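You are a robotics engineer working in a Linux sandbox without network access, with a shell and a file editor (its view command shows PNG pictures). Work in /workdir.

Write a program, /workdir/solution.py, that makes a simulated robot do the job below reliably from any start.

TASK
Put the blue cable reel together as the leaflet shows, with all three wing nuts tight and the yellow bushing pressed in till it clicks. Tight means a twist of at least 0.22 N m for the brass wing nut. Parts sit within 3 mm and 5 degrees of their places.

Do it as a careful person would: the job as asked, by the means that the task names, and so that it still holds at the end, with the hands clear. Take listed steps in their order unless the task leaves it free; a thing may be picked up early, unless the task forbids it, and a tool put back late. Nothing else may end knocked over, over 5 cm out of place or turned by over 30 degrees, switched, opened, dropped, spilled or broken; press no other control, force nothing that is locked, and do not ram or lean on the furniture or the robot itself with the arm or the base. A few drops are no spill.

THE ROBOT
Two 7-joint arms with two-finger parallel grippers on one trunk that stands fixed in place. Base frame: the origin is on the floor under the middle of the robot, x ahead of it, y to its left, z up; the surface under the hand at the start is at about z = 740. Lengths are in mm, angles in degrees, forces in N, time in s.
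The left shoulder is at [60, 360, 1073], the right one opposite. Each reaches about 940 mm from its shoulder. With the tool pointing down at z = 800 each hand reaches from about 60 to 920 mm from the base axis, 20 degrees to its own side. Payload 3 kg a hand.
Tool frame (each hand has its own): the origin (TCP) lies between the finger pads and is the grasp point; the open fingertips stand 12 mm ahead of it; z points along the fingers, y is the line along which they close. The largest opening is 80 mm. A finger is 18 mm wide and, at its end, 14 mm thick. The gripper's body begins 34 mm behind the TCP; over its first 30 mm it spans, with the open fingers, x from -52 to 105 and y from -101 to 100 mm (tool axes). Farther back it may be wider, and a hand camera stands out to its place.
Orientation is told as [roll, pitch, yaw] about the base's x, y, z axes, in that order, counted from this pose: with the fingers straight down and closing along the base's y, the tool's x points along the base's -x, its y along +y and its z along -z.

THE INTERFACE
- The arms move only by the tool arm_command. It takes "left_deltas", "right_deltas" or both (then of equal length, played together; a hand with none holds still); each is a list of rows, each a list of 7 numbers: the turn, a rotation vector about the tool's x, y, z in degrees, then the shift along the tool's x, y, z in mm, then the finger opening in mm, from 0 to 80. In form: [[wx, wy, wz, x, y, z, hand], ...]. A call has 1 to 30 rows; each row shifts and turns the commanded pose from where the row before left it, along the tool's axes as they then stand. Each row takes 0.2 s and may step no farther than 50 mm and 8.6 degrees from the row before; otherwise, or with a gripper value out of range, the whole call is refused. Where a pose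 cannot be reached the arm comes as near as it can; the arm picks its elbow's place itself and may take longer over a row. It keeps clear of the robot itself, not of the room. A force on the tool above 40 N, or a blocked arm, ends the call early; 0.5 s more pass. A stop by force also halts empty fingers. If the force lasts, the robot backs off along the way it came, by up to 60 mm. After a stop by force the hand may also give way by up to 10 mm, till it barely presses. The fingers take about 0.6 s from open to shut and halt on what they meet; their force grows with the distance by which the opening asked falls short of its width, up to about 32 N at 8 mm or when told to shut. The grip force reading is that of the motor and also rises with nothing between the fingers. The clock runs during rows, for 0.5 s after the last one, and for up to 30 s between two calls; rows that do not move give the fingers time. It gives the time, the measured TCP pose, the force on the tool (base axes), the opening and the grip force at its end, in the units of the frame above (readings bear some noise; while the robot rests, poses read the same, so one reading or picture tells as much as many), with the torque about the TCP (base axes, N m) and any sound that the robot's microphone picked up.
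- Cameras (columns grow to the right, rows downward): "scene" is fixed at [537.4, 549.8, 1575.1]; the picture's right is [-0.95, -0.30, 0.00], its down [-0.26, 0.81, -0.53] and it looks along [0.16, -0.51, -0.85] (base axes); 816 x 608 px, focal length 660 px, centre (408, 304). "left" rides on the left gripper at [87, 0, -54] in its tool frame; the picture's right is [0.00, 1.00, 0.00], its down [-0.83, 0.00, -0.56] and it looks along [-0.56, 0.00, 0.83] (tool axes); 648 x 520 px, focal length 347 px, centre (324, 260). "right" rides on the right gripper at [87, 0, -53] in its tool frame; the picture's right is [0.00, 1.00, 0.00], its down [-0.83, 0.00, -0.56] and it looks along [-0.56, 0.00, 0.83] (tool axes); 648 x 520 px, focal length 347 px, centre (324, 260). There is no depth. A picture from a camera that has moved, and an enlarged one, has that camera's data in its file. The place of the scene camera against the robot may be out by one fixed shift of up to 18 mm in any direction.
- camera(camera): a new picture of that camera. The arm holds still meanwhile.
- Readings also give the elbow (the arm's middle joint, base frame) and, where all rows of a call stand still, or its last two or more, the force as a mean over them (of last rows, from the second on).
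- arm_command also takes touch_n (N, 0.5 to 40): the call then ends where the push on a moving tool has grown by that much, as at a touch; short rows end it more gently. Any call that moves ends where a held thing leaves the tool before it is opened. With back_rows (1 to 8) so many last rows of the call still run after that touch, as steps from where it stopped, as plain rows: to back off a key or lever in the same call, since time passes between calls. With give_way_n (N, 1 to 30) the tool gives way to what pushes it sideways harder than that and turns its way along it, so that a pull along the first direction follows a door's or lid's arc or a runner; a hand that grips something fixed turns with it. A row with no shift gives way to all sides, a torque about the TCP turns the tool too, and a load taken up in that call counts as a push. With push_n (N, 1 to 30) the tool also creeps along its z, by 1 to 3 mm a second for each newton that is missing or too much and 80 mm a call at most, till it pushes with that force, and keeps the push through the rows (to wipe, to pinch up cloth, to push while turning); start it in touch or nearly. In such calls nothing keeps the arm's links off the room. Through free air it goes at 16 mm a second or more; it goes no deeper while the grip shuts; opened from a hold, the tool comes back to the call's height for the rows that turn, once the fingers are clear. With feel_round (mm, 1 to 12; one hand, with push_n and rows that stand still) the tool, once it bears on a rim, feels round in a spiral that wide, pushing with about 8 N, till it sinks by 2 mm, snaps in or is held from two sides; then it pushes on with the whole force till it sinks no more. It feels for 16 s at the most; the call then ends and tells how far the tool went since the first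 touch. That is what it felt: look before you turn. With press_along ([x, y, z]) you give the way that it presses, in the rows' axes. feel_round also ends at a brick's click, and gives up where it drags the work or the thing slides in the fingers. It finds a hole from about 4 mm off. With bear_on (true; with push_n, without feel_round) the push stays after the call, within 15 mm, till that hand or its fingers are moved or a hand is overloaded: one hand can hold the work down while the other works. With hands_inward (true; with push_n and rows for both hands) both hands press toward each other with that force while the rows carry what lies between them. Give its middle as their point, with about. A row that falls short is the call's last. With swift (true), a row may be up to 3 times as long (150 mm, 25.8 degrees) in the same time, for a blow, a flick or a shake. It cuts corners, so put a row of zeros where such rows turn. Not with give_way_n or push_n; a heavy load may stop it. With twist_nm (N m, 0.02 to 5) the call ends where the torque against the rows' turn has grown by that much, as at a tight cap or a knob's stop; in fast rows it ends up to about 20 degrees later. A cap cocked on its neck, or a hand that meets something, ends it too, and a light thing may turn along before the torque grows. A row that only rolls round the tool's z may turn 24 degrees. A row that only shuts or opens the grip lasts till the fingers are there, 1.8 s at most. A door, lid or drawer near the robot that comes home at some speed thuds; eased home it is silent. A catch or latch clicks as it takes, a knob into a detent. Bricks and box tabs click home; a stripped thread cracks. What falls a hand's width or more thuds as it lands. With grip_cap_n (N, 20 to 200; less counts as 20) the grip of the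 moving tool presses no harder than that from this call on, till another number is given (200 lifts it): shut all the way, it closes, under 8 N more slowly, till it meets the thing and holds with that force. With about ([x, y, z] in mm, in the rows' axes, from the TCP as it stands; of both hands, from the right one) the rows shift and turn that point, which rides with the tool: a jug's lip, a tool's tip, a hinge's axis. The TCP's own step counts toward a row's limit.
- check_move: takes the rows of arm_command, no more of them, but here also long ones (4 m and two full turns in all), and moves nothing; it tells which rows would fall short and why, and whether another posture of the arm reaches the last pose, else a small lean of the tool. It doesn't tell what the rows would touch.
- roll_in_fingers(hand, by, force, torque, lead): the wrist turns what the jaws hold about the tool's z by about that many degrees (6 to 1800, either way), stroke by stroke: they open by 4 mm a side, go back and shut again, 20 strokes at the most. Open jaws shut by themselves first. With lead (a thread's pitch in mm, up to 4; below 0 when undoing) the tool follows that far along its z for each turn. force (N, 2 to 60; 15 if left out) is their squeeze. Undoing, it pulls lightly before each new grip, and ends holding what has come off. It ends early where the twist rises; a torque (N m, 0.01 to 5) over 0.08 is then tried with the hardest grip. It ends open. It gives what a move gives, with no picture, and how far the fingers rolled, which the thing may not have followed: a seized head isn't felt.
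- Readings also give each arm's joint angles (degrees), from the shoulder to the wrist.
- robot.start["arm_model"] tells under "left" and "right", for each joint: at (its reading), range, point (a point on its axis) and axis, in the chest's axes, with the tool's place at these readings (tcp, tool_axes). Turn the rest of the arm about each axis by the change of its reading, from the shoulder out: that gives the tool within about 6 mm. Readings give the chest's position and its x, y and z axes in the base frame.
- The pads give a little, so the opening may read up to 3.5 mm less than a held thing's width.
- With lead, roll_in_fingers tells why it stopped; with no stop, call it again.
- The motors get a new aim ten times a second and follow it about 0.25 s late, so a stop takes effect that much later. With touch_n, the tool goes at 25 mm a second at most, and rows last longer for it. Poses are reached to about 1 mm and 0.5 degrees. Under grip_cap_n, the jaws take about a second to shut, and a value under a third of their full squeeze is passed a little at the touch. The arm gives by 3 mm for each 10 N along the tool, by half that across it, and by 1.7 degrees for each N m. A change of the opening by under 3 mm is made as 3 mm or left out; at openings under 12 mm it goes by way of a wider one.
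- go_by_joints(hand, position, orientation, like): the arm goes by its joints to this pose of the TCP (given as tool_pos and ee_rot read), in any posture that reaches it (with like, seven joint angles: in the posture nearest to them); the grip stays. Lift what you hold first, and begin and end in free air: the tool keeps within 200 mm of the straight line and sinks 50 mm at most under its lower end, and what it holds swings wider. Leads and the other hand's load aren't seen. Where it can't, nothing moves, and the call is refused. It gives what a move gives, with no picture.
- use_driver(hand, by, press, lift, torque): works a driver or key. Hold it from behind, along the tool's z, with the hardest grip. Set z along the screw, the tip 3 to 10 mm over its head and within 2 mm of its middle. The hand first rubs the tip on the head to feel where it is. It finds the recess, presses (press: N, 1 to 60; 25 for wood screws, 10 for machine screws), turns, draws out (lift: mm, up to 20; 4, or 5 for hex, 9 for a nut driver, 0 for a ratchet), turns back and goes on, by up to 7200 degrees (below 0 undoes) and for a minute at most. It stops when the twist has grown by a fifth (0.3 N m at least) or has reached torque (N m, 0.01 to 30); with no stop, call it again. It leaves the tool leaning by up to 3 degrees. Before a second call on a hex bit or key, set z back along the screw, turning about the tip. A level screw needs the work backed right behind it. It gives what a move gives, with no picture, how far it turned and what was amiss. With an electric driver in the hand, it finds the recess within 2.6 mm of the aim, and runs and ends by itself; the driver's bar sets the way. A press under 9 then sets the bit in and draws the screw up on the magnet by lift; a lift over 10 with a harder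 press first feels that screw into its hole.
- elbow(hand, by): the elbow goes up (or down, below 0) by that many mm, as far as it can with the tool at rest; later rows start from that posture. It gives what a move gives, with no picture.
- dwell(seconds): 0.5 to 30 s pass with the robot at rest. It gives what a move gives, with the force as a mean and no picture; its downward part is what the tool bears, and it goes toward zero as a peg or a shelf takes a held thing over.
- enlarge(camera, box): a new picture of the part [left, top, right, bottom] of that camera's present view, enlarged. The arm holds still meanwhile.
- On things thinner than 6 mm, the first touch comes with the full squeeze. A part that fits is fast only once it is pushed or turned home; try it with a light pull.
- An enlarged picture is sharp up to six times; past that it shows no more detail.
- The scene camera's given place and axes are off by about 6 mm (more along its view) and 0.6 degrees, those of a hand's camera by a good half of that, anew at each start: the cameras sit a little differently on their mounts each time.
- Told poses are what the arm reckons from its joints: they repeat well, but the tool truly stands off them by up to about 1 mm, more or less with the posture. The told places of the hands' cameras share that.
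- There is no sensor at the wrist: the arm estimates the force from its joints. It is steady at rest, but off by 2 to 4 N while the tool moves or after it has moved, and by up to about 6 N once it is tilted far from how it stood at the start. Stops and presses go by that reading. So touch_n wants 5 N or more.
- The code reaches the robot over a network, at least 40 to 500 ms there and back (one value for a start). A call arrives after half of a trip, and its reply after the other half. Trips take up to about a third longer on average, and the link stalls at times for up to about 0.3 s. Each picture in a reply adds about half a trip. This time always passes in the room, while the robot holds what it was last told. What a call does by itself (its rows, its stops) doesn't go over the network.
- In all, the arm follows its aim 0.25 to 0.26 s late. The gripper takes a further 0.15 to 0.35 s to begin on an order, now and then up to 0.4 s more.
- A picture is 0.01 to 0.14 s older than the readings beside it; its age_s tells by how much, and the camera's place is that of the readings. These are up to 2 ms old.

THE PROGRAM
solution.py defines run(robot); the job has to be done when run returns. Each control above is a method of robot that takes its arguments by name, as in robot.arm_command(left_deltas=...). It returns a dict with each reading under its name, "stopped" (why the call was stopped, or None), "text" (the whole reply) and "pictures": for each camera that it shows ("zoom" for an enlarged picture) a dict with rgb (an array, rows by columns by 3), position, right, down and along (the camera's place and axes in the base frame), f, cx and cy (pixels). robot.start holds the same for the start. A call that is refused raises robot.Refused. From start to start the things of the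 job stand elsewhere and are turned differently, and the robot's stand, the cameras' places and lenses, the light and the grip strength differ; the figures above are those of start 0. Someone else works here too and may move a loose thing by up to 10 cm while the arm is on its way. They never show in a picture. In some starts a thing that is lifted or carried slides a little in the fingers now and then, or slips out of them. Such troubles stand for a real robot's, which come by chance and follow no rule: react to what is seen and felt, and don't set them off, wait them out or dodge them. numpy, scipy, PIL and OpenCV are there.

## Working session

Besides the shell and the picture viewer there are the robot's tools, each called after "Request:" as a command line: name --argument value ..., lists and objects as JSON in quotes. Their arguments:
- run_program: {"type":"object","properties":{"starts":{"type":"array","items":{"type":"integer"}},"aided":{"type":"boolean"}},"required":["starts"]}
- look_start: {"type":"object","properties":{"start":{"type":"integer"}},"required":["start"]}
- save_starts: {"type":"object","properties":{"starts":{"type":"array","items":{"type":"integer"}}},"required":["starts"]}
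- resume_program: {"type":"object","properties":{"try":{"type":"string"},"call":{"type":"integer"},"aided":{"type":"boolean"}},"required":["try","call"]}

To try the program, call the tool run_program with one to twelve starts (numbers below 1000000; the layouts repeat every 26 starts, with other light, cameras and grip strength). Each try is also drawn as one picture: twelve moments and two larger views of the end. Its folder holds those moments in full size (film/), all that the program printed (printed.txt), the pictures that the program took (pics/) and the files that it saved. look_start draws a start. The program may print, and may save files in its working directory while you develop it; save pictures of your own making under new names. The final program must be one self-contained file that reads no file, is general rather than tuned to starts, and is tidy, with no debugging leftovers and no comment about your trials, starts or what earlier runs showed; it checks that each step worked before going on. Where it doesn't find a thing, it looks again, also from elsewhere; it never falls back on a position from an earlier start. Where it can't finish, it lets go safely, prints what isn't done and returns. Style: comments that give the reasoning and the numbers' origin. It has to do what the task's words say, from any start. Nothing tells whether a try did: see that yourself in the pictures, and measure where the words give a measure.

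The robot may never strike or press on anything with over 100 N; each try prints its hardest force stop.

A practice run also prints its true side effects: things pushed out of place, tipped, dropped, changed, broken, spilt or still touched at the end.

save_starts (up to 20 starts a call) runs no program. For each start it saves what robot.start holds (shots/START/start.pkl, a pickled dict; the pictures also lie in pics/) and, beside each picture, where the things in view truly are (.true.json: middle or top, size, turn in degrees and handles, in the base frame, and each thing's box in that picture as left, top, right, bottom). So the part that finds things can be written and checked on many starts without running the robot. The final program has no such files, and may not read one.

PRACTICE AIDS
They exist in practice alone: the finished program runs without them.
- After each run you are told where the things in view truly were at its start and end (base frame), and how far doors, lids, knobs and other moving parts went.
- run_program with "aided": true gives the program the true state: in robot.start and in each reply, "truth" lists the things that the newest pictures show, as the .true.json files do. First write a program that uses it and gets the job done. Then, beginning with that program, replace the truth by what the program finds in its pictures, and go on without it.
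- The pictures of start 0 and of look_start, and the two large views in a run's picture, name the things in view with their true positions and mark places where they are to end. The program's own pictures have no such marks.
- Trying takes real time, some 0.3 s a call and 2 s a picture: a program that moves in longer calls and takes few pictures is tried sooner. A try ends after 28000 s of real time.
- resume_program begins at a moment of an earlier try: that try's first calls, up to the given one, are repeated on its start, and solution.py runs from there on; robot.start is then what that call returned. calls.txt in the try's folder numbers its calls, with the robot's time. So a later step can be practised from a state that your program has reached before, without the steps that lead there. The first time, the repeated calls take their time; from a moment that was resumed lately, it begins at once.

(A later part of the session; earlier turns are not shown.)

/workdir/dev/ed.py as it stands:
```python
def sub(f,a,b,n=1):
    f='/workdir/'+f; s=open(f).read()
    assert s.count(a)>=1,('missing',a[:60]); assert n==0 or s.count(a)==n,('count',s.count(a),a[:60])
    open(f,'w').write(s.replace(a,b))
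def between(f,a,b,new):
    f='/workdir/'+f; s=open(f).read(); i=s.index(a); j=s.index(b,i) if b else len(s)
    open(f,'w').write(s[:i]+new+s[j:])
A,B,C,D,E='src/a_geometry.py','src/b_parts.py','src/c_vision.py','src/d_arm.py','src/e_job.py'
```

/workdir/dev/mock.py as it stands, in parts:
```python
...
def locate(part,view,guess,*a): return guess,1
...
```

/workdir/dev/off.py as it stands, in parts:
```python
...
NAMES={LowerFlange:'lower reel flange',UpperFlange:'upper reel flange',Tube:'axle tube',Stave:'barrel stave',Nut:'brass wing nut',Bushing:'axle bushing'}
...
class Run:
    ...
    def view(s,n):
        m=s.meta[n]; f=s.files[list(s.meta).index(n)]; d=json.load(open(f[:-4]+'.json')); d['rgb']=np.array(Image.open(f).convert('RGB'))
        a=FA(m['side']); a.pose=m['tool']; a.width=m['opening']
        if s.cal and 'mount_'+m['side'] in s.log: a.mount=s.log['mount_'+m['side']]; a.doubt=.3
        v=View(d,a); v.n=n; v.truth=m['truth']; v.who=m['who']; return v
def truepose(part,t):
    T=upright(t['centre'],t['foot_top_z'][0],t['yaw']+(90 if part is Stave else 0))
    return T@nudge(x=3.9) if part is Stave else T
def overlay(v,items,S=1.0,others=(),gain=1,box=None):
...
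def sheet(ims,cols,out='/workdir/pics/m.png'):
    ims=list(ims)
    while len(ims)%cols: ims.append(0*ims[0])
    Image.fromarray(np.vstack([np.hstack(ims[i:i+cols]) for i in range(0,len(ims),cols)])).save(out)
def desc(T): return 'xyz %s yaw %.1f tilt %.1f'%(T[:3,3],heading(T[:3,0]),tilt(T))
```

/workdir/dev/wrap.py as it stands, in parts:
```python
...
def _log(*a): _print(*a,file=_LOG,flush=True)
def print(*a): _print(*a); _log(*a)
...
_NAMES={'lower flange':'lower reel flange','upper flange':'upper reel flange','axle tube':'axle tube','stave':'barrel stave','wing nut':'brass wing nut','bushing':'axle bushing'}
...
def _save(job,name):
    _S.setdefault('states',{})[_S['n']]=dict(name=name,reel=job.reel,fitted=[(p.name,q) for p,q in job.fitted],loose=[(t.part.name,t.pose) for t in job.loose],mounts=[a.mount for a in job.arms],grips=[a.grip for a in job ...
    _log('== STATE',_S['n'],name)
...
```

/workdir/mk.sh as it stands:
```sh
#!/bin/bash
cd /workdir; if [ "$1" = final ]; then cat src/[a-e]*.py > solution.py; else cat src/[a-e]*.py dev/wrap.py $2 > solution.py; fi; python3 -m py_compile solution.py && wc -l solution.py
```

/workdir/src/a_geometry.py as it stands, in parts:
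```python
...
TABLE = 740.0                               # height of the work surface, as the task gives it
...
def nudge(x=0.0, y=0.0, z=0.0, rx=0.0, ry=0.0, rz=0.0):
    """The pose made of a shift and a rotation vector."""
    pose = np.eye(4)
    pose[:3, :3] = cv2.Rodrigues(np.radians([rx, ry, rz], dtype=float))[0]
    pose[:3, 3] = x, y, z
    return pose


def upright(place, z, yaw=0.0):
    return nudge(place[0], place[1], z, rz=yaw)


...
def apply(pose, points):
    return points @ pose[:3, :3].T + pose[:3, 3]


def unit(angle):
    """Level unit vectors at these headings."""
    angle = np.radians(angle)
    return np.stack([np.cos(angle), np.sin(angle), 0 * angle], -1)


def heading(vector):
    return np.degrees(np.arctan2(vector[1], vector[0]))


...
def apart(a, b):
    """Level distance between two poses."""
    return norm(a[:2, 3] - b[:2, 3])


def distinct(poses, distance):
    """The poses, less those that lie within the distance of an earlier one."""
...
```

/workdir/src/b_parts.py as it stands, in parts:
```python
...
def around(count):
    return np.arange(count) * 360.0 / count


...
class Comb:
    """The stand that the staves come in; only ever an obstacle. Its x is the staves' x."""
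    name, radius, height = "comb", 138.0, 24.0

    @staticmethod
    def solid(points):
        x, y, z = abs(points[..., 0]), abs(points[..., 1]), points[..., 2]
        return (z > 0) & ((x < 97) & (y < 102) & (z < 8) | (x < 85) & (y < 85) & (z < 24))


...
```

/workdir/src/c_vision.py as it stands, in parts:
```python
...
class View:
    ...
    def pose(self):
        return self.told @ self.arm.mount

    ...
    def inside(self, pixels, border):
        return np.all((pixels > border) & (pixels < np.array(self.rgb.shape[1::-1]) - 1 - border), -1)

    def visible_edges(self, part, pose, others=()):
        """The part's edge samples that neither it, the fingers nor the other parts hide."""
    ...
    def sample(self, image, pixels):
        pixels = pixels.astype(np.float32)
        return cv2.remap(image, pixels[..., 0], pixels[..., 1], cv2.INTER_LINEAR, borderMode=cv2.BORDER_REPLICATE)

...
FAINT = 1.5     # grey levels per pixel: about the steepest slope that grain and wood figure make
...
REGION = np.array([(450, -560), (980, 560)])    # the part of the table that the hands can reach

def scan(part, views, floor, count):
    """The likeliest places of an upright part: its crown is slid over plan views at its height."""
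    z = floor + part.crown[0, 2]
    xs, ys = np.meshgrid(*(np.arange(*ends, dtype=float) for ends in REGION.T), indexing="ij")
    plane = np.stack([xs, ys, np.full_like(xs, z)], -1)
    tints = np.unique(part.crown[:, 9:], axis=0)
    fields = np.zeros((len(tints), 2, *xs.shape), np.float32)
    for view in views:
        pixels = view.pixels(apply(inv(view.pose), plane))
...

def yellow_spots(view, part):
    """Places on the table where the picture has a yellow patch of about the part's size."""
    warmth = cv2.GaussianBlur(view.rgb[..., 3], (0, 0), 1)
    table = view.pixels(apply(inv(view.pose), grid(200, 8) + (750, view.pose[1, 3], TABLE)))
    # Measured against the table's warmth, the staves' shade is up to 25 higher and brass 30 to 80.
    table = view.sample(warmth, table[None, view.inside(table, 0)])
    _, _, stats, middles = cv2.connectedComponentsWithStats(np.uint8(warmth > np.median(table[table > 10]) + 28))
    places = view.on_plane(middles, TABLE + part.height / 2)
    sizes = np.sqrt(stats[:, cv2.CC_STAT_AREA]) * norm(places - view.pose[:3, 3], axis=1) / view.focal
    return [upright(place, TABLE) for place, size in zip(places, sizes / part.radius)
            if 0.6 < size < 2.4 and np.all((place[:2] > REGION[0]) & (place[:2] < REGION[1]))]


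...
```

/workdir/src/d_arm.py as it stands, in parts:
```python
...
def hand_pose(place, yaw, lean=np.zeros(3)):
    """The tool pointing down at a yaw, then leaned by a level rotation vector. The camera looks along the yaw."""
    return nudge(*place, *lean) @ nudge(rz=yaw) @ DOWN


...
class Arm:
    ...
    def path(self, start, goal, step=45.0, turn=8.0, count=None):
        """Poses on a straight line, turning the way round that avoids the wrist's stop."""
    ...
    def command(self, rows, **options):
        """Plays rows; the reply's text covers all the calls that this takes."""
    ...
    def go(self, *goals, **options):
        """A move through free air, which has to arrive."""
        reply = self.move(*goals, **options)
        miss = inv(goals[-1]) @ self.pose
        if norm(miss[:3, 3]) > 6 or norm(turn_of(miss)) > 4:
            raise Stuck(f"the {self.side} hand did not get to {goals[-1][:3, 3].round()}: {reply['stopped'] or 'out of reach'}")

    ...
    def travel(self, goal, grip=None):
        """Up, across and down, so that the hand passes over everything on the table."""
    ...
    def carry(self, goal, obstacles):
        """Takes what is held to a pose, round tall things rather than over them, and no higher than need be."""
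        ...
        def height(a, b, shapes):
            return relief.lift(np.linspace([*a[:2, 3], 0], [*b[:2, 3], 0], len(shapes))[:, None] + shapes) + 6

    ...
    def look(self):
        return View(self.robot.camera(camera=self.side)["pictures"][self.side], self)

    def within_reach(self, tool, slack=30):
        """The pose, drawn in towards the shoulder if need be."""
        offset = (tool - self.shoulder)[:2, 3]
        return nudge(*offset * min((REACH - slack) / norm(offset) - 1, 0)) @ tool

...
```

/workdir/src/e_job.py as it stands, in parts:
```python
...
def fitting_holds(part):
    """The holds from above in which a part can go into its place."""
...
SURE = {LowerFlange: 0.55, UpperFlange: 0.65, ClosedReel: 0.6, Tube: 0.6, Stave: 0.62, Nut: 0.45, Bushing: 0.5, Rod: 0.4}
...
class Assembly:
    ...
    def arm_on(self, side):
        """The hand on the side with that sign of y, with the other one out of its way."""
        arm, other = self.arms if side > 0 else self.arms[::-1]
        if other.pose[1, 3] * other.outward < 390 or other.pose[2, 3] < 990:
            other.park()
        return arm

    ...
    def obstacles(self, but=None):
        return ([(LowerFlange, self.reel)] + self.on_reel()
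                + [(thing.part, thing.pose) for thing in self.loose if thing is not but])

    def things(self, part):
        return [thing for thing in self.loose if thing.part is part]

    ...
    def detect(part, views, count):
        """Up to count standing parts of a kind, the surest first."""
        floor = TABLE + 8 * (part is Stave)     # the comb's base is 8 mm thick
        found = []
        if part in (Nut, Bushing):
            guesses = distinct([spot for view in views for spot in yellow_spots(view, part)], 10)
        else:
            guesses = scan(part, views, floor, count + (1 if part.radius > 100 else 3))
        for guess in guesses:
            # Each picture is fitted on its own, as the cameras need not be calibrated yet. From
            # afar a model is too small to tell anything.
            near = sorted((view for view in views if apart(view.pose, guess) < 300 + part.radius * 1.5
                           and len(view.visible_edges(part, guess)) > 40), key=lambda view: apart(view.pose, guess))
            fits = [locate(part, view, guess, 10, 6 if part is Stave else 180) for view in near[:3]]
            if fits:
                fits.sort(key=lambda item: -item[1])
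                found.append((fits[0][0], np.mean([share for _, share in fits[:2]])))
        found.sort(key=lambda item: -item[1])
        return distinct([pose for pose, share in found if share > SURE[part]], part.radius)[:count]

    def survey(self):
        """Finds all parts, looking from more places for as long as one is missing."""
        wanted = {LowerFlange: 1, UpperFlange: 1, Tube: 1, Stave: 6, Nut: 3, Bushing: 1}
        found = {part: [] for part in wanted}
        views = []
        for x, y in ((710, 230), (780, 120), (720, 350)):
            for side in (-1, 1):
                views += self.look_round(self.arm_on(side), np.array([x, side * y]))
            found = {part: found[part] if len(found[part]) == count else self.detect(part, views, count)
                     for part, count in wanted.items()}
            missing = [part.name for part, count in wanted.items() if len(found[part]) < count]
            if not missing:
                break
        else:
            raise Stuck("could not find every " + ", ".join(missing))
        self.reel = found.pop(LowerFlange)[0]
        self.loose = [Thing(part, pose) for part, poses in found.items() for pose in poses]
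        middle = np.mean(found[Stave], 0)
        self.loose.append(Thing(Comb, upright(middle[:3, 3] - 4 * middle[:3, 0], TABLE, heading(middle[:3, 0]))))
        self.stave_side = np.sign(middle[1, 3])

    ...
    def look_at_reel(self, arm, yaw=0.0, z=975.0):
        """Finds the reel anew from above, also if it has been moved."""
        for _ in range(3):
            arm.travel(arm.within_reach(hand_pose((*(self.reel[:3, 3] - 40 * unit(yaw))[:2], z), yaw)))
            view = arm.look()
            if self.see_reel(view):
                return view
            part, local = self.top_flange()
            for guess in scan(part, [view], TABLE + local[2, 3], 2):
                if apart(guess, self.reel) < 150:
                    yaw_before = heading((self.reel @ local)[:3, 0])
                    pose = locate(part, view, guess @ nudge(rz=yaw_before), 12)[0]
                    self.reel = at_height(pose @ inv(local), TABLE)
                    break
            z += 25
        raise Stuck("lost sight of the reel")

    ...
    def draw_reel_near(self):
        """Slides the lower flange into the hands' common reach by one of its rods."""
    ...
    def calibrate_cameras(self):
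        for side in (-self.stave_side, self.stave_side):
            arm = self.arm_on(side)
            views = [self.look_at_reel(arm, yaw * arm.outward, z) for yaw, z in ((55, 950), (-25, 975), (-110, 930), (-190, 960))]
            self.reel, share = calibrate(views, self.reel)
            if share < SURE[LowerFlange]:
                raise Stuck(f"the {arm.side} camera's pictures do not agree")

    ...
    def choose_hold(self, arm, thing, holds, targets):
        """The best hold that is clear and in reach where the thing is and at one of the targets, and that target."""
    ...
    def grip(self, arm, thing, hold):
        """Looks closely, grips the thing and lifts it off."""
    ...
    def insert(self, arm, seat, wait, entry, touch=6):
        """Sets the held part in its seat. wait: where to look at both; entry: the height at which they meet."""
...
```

```bash
cd /workdir && cat > dev/x2.py <<'E'
def experiment(robot):
    job=Assembly(robot); job.survey(); job.draw_reel_near(); job.calibrate_cameras()
    def views(arm,place):
        for yaw,z in ((40,950),(-40,950),(-120,950),(-190,950)):
            yaw*=arm.outward
            arm.travel(arm.within_reach(hand_pose((*(np.array(place)-50*unit(yaw)[:2]),z),yaw)),grip=80); v=arm.look()
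        return v
    def drop(thing,z,to,turn=0,lean=0):
        arm=job.arm_on(thing.pose[1,3])
        hold,_=job.choose_hold(arm,thing,fitting_holds(thing.part),[thing.pose])
        try:
            job.grip(arm,thing,hold)
            to=np.array(to,float); way=to-thing.pose[:2,3]; way/=norm(way)
            y=heading(thing.pose[:3,0])+turn
            start=nudge(*(to-30*way),TABLE+z,rx=lean)@nudge(rz=y)
            arm.carry(start,job.obstacles(thing)); arm.go(start@inv(arm.held))
            rows=arm.rows(arm.path(arm.aim,nudge(*80*way)@arm.aim,20,8))
            for r in rows: r[6]=min(arm.width+24,80)
            arm.grip=rows[0][6]; arm.thing=None; arm.command(rows); arm.aim=arm.pose
        except (Astray,Stuck) as e: _log('natural',e); arm.thing=None; to=thing.pose[:2,3]
        job.loose.remove(thing)
        v=views(arm,to)
        _log('   TRUE',v.n,to,[(t['centre'],t['yaw'],t.get('tilt')) for t in v.truth if _NAMES[thing.part.name]==t['name'] and t['centre'][2]<790 and norm(np.array(t['centre'][:2])-to)<200])
    st=sorted(job.things(Stave),key=lambda t:(round((t.pose[1,3]-job.things(Comb)[0].pose[1,3])/100),t.pose[0,3]))
    r=job.reel[:2,3]; c=job.things(Comb)[0].pose
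    drop(job.things(Bushing)[0],100,(640,-420),0,55)
    for n,to,l in zip(sorted(job.things(Nut),key=lambda t:t.pose[1,3]),((600,-300),(600,480),(600,400)),(60,-50,0)): drop(n,100,to,0,l)
    drop(job.things(Tube)[0],30,(620,200))
    drop(st[0],25,r+(10,100),-30)
    drop(st[1],130,r+(-20,-20),40)
    drop(st[2],35,(c@nudge(y=-80))[:2,3],30)
    drop(st[3],30,(620,320),20)
    drop(job.things(UpperFlange)[0],140,r+(20,-190))
    _save(job,'dropped')
E
./mk.sh dev dev/x2.py
```

```text
1590 solution.py
```

Request:
run_program --starts '[1]' --aided true

```text
start 1: the program ran to its end; ended at 77 s after 29 calls; force stops 0; side effects: none; picture: runs/030_start1/film.png
truly, at the start (base frame, mm): lower reel flange middle [788.0, 23.0, 801.0], turned -102.0 degrees; barrel stave middle [720.0, 381.0, 795.0], turned -90.0 degrees; barrel stave middle [783.0, 381.0, 795.0], turned -90.0 degrees; barrel stave middle [846.0, 381.0, 795.0], turned -90.0 degrees; barrel stave middle [720.0, 277.0, 795.0], turned -90.0 degrees; barrel stave middle [783.0, 277.0, 795.0], turned -90.0 degrees; barrel stave middle [846.0, 277.0, 795.0], turned -90.0 degrees; axle tube middle [585.0, 104.0, 785.0], turned -72.0 degrees; upper reel flange middle [820.0, -291.0, 755.0], turned -90.0 degrees; axle bushing middle [654.0, -192.0, 751.0], turned -116.0 degrees; brass wing nut middle [568.0, 273.0, 749.0], turned -126.0 degrees; brass wing nut middle [590.0, 346.0, 749.0], turned -87.0 degrees; brass wing nut middle [556.0, -160.0, 749.0], turned -87.0 degrees; stave comb middle [785.0, 329.0, 752.0], turned -90.0 degrees
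truly, at the end (base frame, mm): lower reel flange middle [788.0, 23.0, 801.0], turned -102.0 degrees; barrel stave middle [720.0, 381.0, 795.0], turned -90.0 degrees; barrel stave middle [783.0, 381.0, 795.0], turned -90.0 degrees; barrel stave middle [846.0, 381.0, 795.0], turned -90.0 degrees; barrel stave middle [720.0, 277.0, 795.0], turned -90.0 degrees; barrel stave middle [783.0, 277.0, 795.0], turned -90.0 degrees; barrel stave middle [846.0, 277.0, 795.0], turned -90.0 degrees; axle tube middle [585.0, 104.0, 785.0], turned -72.0 degrees; upper reel flange middle [820.0, -291.0, 755.0], turned -90.0 degrees; axle bushing middle [654.0, -192.0, 751.0], turned -116.0 degrees; brass wing nut middle [568.0, 273.0, 749.0], turned -126.0 degrees; brass wing nut middle [590.0, 346.0, 749.0], turned -87.0 degrees; brass wing nut middle [556.0, -160.0, 749.0], turned -87.0 degrees; stave comb middle [785.0, 329.0, 752.0], turned -90.0 degrees
Traceback (most recent call last):
  File "solution.py", line 1554, in run
    try: globals().get('experiment',_run)(_Robot(robot))
         ~~~~~~~~~~~~~~~~~~~~~~~~~~~~~~~~^^^^^^^^^^^^^^^
  File "solution.py", line 1558, in experiment
    job=Assembly(robot); job.survey(); job.draw_reel_near(); job.calibrate_cameras()
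                         ~~~~~~~~~~^^
  File "solution.py", line 949, in survey
    raise Stuck("could not find every " + ", ".join(missing))
<run_path>.Stuck: could not find every stave
```

```bash
cd /workdir && grep -E "TRUE|natural|CAL|STATE|DROP" runs/030_start1/log.txt | cut -c1-200
```

```text
(no output)
```

```bash
cd /workdir && cat > /tmp/a.py <<'E'
exec(open('/workdir/dev/off.py').read())
R=Run(30,cal=False); vs=[R.view(n) for n in R.meta]
tr=[truepose(Stave,t) for t in max((v.truth for v in vs),key=len) if t['name']=='barrel stave']
for k in (4,8,12):
    print(k)
    for g in scan(Stave,vs[:k],748,9):
        near=sorted((v for v in vs[:k] if apart(v.pose,g)<300+54 and len(v.visible_edges(Stave,g))>40),key=lambda v:apart(v.pose,g))
        print('  ',desc(g),'err %.0f'%min(apart(g,t) for t in tr),[(v.n,round(locate(Stave,v,g,10,6)[1],2)) for v in near[:3]])
ims=[overlay(v,[(Stave,locate(Stave,v,t,10,6)[0]) for t in tr]) for v in vs[2:4]]
sheet(ims,2)
E
python3 /tmp/a.py
```

```text
4
   xyz [878.  88. 748.] yaw 108.0 tilt 0.0 err 191 []
   xyz [742.  69. 748.] yaw -24.0 tilt 0.0 err 209 [(8, np.float64(0.35))]
   xyz [719.  29. 748.] yaw -66.0 tilt 0.0 err 248 [(8, np.float64(0.6)), (3, np.float64(0.44))]
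   xyz [956.  48. 748.] yaw 48.0 tilt 0.0 err 252 []
   xyz [763. -41. 748.] yaw 6.0 tilt 0.0 err 319 [(3, np.float64(0.47))]
   xyz [766.  -8. 748.] yaw 36.0 tilt 0.0 err 286 [(3, np.float64(0.42)), (8, np.float64(0.43))]
   xyz [786. 391. 748.] yaw 6.0 tilt 0.0 err 10 [(10, np.float64(0.92)), (8, np.float64(0.67))]
   xyz [864. 195. 748.] yaw 78.0 tilt 0.0 err 83 [(10, np.float64(0.34)), (8, np.float64(0.38))]
   xyz [900. -82. 748.] yaw -126.0 tilt 0.0 err 362 []
8
   xyz [718. 272. 748.] yaw 0.0 tilt 0.0 err 8 [(20, np.float64(0.84)), (10, np.float64(0.96)), (18, np.float64(0.91))]
   xyz [779. 273. 748.] yaw 0.0 tilt 0.0 err 9 [(20, np.float64(0.89)), (10, np.float64(0.91)), (18, np.float64(0.91))]
   xyz [833.  23. 748.] yaw 168.0 tilt 0.0 err 255 [(18, np.float64(0.49)), (13, np.float64(0.48)), (20, np.float64(0.39))]
   xyz [776. -13. 748.] yaw 18.0 tilt 0.0 err 290 [(13, np.float64(0.38)), (18, np.float64(0.42)), (15, np.float64(0.5))]
   xyz [757.  61. 748.] yaw -102.0 tilt 0.0 err 218 [(18, np.float64(0.43)), (13, np.float64(0.38)), (20, np.float64(0.42))]
   xyz [848. 283. 748.] yaw 0.0 tilt 0.0 err 6 [(20, np.float64(0.91)), (10, np.float64(0.95)), (18, np.float64(0.83))]
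   xyz [831.  -7. 748.] yaw -174.0 tilt 0.0 err 285 [(13, np.float64(0.46)), (18, np.float64(0.45)), (15, np.float64(0.42))]
   xyz [883. -58. 748.] yaw -156.0 tilt 0.0 err 337 [(13, np.float64(0.42)), (15, np.float64(0.4))]
   xyz [909.  45. 748.] yaw 144.0 tilt 0.0 err 239 [(20, np.float64(0.37)), (18, np.float64(0.41))]
12
   xyz [718. 273. 748.] yaw 0.0 tilt 0.0 err 7 [(20, np.float64(0.84)), (10, np.float64(0.95)), (18, np.float64(0.9))]
   xyz [779. 274. 748.] yaw 0.0 tilt 0.0 err 8 [(20, np.float64(0.89)), (10, np.float64(0.91)), (18, np.float64(0.91))]
   xyz [776. -13. 748.] yaw 18.0 tilt 0.0 err 290 [(13, np.float64(0.38)), (18, np.float64(0.42)), (15, np.float64(0.5))]
   xyz [833.  23. 748.] yaw 168.0 tilt 0.0 err 255 [(18, np.float64(0.49)), (13, np.float64(0.48)), (20, np.float64(0.39))]
   xyz [838. 278. 748.] yaw 0.0 tilt 0.0 err 12 [(20, np.float64(0.91)), (10, np.float64(0.95)), (18, np.float64(0.83))]
   xyz [879. -56. 748.] yaw 180.0 tilt 0.0 err 334 [(13, np.float64(0.56)), (15, np.float64(0.39))]
   xyz [784. -54. 748.] yaw -156.0 tilt 0.0 err 331 [(13, np.float64(0.52)), (18, np.float64(0.38)), (15, np.float64(0.42))]
   xyz [968.  35. 748.] yaw 36.0 tilt 0.0 err 269 []
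   xyz [757.  61. 748.] yaw -102.0 tilt 0.0 err 218 [(18, np.float64(0.43)), (13, np.float64(0.38)), (20, np.float64(0.42))]
```

View /workdir/pics/m.png

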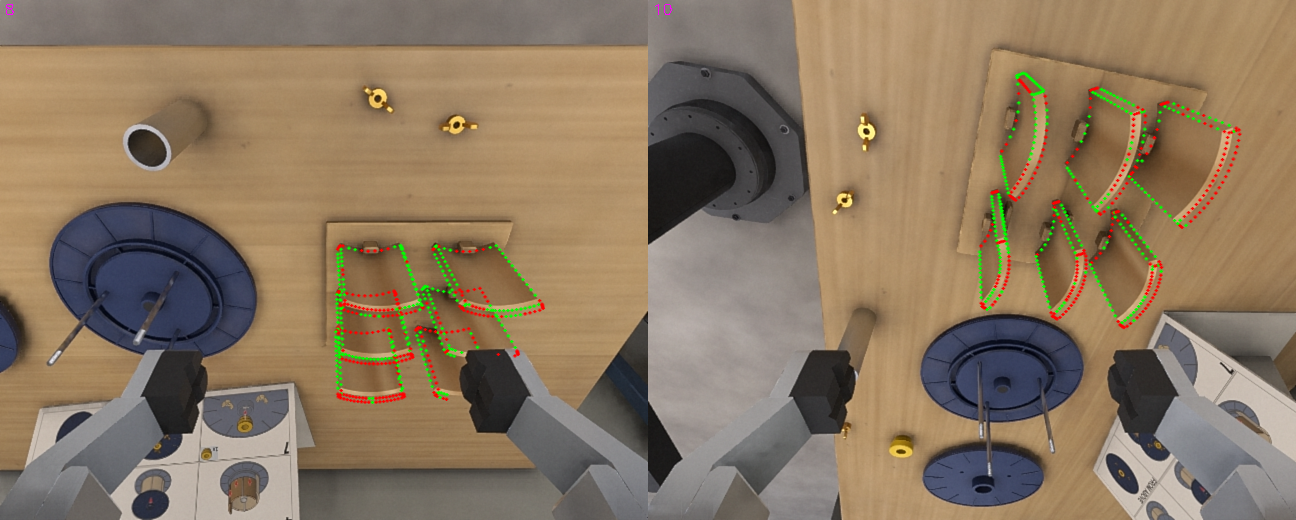

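```bash
cd /workdir && python3 - <<'E'
import sys; sys.path.insert(0,'dev')
from ed import *
between(C,"def scan(part, views, floor, count):","def yellow_spots",'''def scan(part, view, floor, count):
    """The likeliest places of an upright part: its crown is slid over a plan view at its height."""
    z = floor + part.crown[0, 2]
    xs, ys = np.meshgrid(*(np.arange(*ends, dtype=float) for ends in REGION.T), indexing="ij")
    plane = np.stack([xs, ys, np.full_like(xs, z)], -1)
    pixels = view.pixels(apply(inv(view.pose), plane))
    plan = cv2.GaussianBlur(view.sample(view.rgb, pixels), (0, 0), 1.2)
    tints = np.unique(part.crown[:, 9:], axis=0)
    fields = [np.array(np.gradient(plan @ tint), np.float32) for tint in tints]
    fields = [-field / (norm(field, axis=0) + 4 * FAINT) * view.inside(pixels, 3) for field in fields]
    half = int(part.radius) + 2
    best, best_yaw = np.full(xs.shape, -np.inf), np.zeros(xs.shape)
    for yaw in around(45) if part is Stave else [0]:
        scores = []
        for field, tint in zip(fields, tints):
            samples = part.crown[(part.crown[:, 9:] == tint).all(1)]
            cells = np.round(apply(nudge(rz=yaw), samples[:, :3])[:, :2]).astype(int) + half
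            kernel = np.zeros((2 * half + 1, 2 * half + 1, 3), np.float32)
            np.add.at(kernel, tuple(cells.T), apply(nudge(rz=yaw), samples[:, 6:9]) / len(samples))
            scores.append(sum(cv2.filter2D(field[k], -1, kernel[..., k], borderType=cv2.BORDER_CONSTANT) for k in (0, 1)))
        # Each of the crown's edges has to be there: one strong edge alone is easily found elsewhere.
        score = np.min(scores, 0)
        best_yaw[score > best] = yaw
        best = np.maximum(best, score)
    peaks = np.argwhere((best == maximum_filter(best, half)) & (best > 0.08))
    peaks = sorted(map(tuple, peaks), key=lambda cell: -best[cell])[:count]
    return [upright(plane[cell], floor, best_yaw[cell]) for cell in peaks]


''')
sub(E,'''        if part in (Nut, Bushing):
            guesses = distinct([spot for view in views for spot in yellow_spots(view, part)], 10)
        else:
            guesses = scan(part, views, floor, count + (1 if part.radius > 100 else 3))
        for guess in guesses:
''','''        guesses = [guess for view in views for guess in
                   (yellow_spots(view, part) if part in (Nut, Bushing) else scan(part, view, floor, count + 2))]
        for guess in distinct(guesses, 10):
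''')
sub(E,"scan(part, [view], TABLE + local[2, 3], 2)","scan(part, view, TABLE + local[2, 3], 2)")
sub(E,"6 if part is Stave else 180","9 if part is Stave else 180")
E
cat > dev/t5.py <<'E'
exec(open('/workdir/dev/off.py').read())
for a in sys.argv[1:]:
    R=Run(int(a.split(':')[0]),cal=False,start=(a+':').split(':')[1]); vs=[R.view(n) for n in list(R.meta)[:4]]
    truth={tuple(t['centre']):t for v in vs for t in v.truth}
    for part,count in {LowerFlange: 1, UpperFlange: 1, Tube: 1, Stave: 6, Nut: 3, Bushing: 1}.items():
        t0=time.time(); tr=[truepose(part,t) for t in truth.values() if t['name']==NAMES[part]]
        f=Assembly.detect(part,vs,count+2)
        ranks=[[int(min(apart(g,t) for t in tr)<12) for g in scan(part,v,748 if part is Stave else 740,count+2)] for v in vs] if part not in(Nut,Bushing) else ''
        print(a,part.name,[round(min(apart(g,t) for t in tr)) for g in f],'%.0fs'%(time.time()-t0),' '.join(''.join(map(str,r)) for r in ranks))
E
python3 dev/t5.py 30 26
```

```text
30 lower flange [3] 4s 1 1 1 1
30 upper flange [5] 15s 100 100 010 000
30 axle tube [3] 2s 000 100 100 000
30 stave [4, 3, 4, 4, 4, 3] 34s 00000000 00000000 11010000 11110010
30 wing nut [4, 4] 3s 
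30 bushing [6] 0s 
26 lower flange [3] 6s 1 1 1 10
26 upper flange [4] 7s 10 100 0 010
26 axle tube [3] 2s 000 100 100 100
26 stave [1, 2, 1, 2, 1, 2, 334] 32s 00000000 00000000 11111000 11011010
26 wing nut [4, 2, 5] 2s 
26 bushing [4] 0s 
```

```bash
cd /workdir && python3 - <<'E'
import sys; sys.path.insert(0,'dev')
from ed import *
between(E,"        guesses = [guess for view in views for guess in\n","    def survey(self):",'''        guesses = distinct([guess for view in views for guess in (
            yellow_spots(view, part) if part in (Nut, Bushing) else scan(part, view, floor, min(count + 2, 5)))], 10)
        for guess in guesses:
            # Each picture is fitted on its own, as the cameras need not be calibrated yet. From
            # afar a model is too small to tell anything.
            near = sorted((view for view in views if apart(view.pose, guess) < 300 + part.radius * 1.5
                           and len(view.visible_edges(part, guess)) > 40), key=lambda view: apart(view.pose, guess))
            fits = sorted((locate(part, view, guess, 10, 9 if part is Stave else 180) for view in near[:3]), key=lambda item: -item[1])
            if fits and (share := np.mean([share for _, share in fits[:2]])) > SURE[part] + 0.1 * (part is Stave):
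                found.append((fits[0][0], share))
                if part is Stave:
                    # The staves are as brown as the table, but each one tells where its neighbours stand.
                    guesses[:] = distinct(guesses + [fits[0][0] @ nudge(*step) for step in Comb.steps], 10)
        return distinct([pose for pose, _ in sorted(found, key=lambda item: -item[1])], part.radius)[:count]

''')
sub(B,'''    name, radius, height = "comb", 138.0, 24.0
''','''    name, radius, height = "comb", 138.0, 24.0
    steps = (63, 0), (-63, 0), (0, 104), (0, -104)      # from a stave to its neighbours
''')
E
python3 dev/t5.py 30 26 | grep stave; ./mk.sh dev dev/x2.py
```

```text
30 stave [4, 3, 4, 4, 4, 3] 33s 00000000 00000000 11010000 11110010
26 stave [1, 2, 1, 2, 1] 30s 00000000 00000000 11111000 11011010
1587 solution.py
```

Request:
run_program --starts '[1]' --aided true

```text
start 1: the program ran to its end; ended at 475 s after 256 calls; force stops 0; side effects: none; picture: runs/031_start1/film.png
truly, at the start (base frame, mm): lower reel flange middle [788.0, 23.0, 801.0], turned -102.0 degrees; barrel stave middle [720.0, 381.0, 795.0], turned -90.0 degrees; barrel stave middle [783.0, 381.0, 795.0], turned -90.0 degrees; barrel stave middle [846.0, 381.0, 795.0], turned -90.0 degrees; barrel stave middle [720.0, 277.0, 795.0], turned -90.0 degrees; barrel stave middle [783.0, 277.0, 795.0], turned -90.0 degrees; barrel stave middle [846.0, 277.0, 795.0], turned -90.0 degrees; axle tube middle [585.0, 104.0, 785.0], turned -72.0 degrees; upper reel flange middle [820.0, -291.0, 755.0], turned -90.0 degrees; axle bushing middle [654.0, -192.0, 751.0], turned -116.0 degrees; brass wing nut middle [568.0, 273.0, 749.0], turned -126.0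 degrees; brass wing nut middle [590.0, 346.0, 749.0], turned -87.0 degrees; brass wing nut middle [556.0, -160.0, 749.0], turned -87.0 degrees; stave comb middle [785.0, 329.0, 752.0], turned -90.0 degrees
truly, at the end (base frame, mm): lower reel flange middle [711.0, 19.0, 801.0], turned -101.0 degrees; barrel stave middle [659.0, 311.0, 752.0], turned -76.0 degrees; barrel stave middle [784.0, 381.0, 795.0], turned -90.0 degrees; barrel stave middle [847.0, 381.0, 795.0], turned -90.0 degrees; barrel stave middle [769.0, 159.0, 748.0], turned -108.0 degrees; barrel stave middle [898.0, -97.0, 748.0], turned -127.0 degrees; barrel stave middle [723.0, 230.0, 762.0], turned -64.0 degrees; axle tube middle [614.0, 182.0, 785.0], turned -72.0 degrees; upper reel flange middle [723.0, -155.0, 760.0], turned -90.0 degrees; axle bushing middle [675.0, -418.0, 751.0], turned -119.0 degrees; brass wing nut middle [567.0, 417.0, 749.0], turned 64.0 degrees; brass wing nut middle [599.0, 393.0, 749.0], turned -86.0 degrees; brass wing nut middle [551.0, -190.0, 746.0], turned -94.0 degrees; leaflet middle [1093.0, -12.0, 873.0], turned -81.0 degrees; stave comb middle [786.0, 329.0, 752.0], turned -90.0 degrees
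DROP 84 drop<experiment [ 615.3 -361.7  848.4]
DROP 127 drop<experiment [609.2 449.7 855.6]
DROP 187 drop<experiment [674.7 -48.  962.2]
DROP 247 drop<experiment [ 701.6 -131.9  909. ]
```

```bash
cd /workdir && grep -E "TRUE|natural|CAL|STATE|DROP" runs/031_start1/log.txt | cut -c1-200
```

```text
    CAL right 0.87 [-4.6 -1.8 -3.1] [-0.22, 0.16, 0.17] [709.9  18.7 740. ] y18.9 t0.0 ERR [-1.1  0.7  0. ] y-0.1 truetilt 0
    CAL left 0.90 [-3.6  3.  -4.4] [-0.24, 0.15, 0.16] [711.  19. 740.] y19.0 t0.0 ERR [0. 1. 0.] y-0.0 truetilt 0
== STATE 51 calibrate_cameras
   TRUE 73 [ 640. -420.] [([675.0, -418.0, 751.0], -119.0, 0)]
   TRUE 94 [ 600. -300.] [([617.0, -211.0, 746.0], -134.0, 119)]
   TRUE 116 [600. 480.] [([567.0, 417.0, 749.0], 64.0, 180), ([590.0, 346.0, 749.0], -87.0, 0)]
   TRUE 136 [600. 400.] [([567.0, 417.0, 749.0], 64.0, 180), ([599.0, 393.0, 749.0], -86.0, 0)]
   TRUE 156 [620. 200.] [([614.0, 182.0, 785.0], -72.0, 0)]
   TRUE 176 [721. 119.] [([769.0, 166.0, 748.0], -112.0, 90)]
   TRUE 195 [691.  -1.] [([769.0, 166.0, 748.0], -112.0, 90)]
   TRUE 215 [784.8 251.7] [([769.0, 159.0, 748.0], -108.0, 90), ([723.0, 230.0, 762.0], -64.0, 104)]
   TRUE 235 [620. 320.] [([659.0, 311.0, 752.0], -76.0, 84), ([723.0, 230.0, 762.0], -64.0, 104)]
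   TRUE 256 [ 731. -171.] [([723.0, -155.0, 760.0], -90.0, 3)]
== STATE 256 dropped
```

```bash
cd /workdir && cat > /tmp/a.py <<'E'
exec(open('/workdir/dev/off.py').read())
R=Run(31); print([(n,m['side'][0]) for n,m in R.meta.items() if n>51 and 'views' in m['who']])
sheet([overlay(R.view(n),[],0.75) for n in (172,176,211,215,231,235)],2)
E
python3 /tmp/a.py
```

```text
[(67, 'r'), (69, 'r'), (71, 'r'), (73, 'r'), (88, 'r'), (90, 'r'), (92, 'r'), (94, 'r'), (110, 'l'), (112, 'l'), (114, 'l'), (116, 'l'), (130, 'l'), (132, 'l'), (134, 'l'), (136, 'l'), (150, 'l'), (152, 'l'), (154, 'l'), (156, 'l'), (170, 'l'), (172, 'l'), (174, 'l'), (176, 'l'), (189, 'l'), (191, 'l'), (193, 'l'), (195, 'l'), (209, 'l'), (211, 'l'), (213, 'l'), (215, 'l'), (229, 'l'), (231, 'l'), (233, 'l'), (235, 'l'), (250, 'r'), (252, 'r'), (254, 'r'), (256, 'r')]
```

View /workdir/pics/m.png

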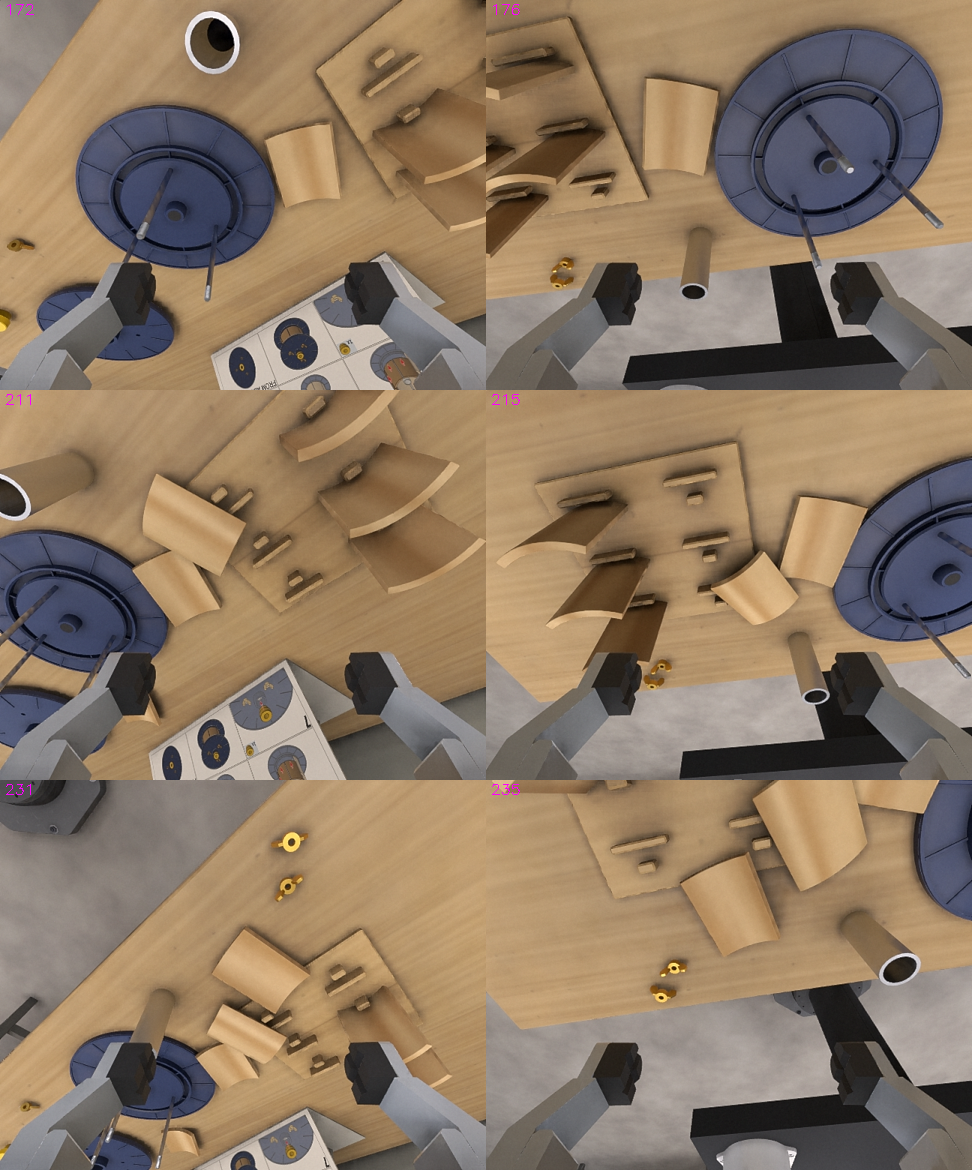

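```bash
cd /workdir && cat > /tmp/a.py <<'E'
exec(open('/workdir/dev/off.py').read())
R=Run(31); C=upright((786.5,329),740,0); ims=[]
for n,z in ((215,764),(211,764),(215,748)):
    v=R.view(n); xs,ys=np.meshgrid(np.arange(-115,115,.5),np.arange(-115,115,.5),indexing='ij')
    P=apply(C,np.stack([xs,ys,0*xs+z-740],-1)); im=v.sample(v.rgb[...,:3].copy(),v.pixels(apply(inv(v.pose),P))).astype(np.uint8)
    for k in range(30,460,40): im[k,::4]=(255,0,0) if k!=230 else (0,0,255); im[::4,k]=(255,0,0) if k!=230 else (0,0,255)
    ims.append(im)
sheet(ims,3)
print([t for t in R.view(215).truth if 'comb' in t['name']])
E
python3 /tmp/a.py
```

```text
[{'name': 'stave comb', 'centre': [786.0, 329.0, 752.0], 'size': [200.0, 190.0, 24.0], 'yaw': -90.0, 'tilt': 0, 'foot_top_z': [740.0, 764.0]}]
```

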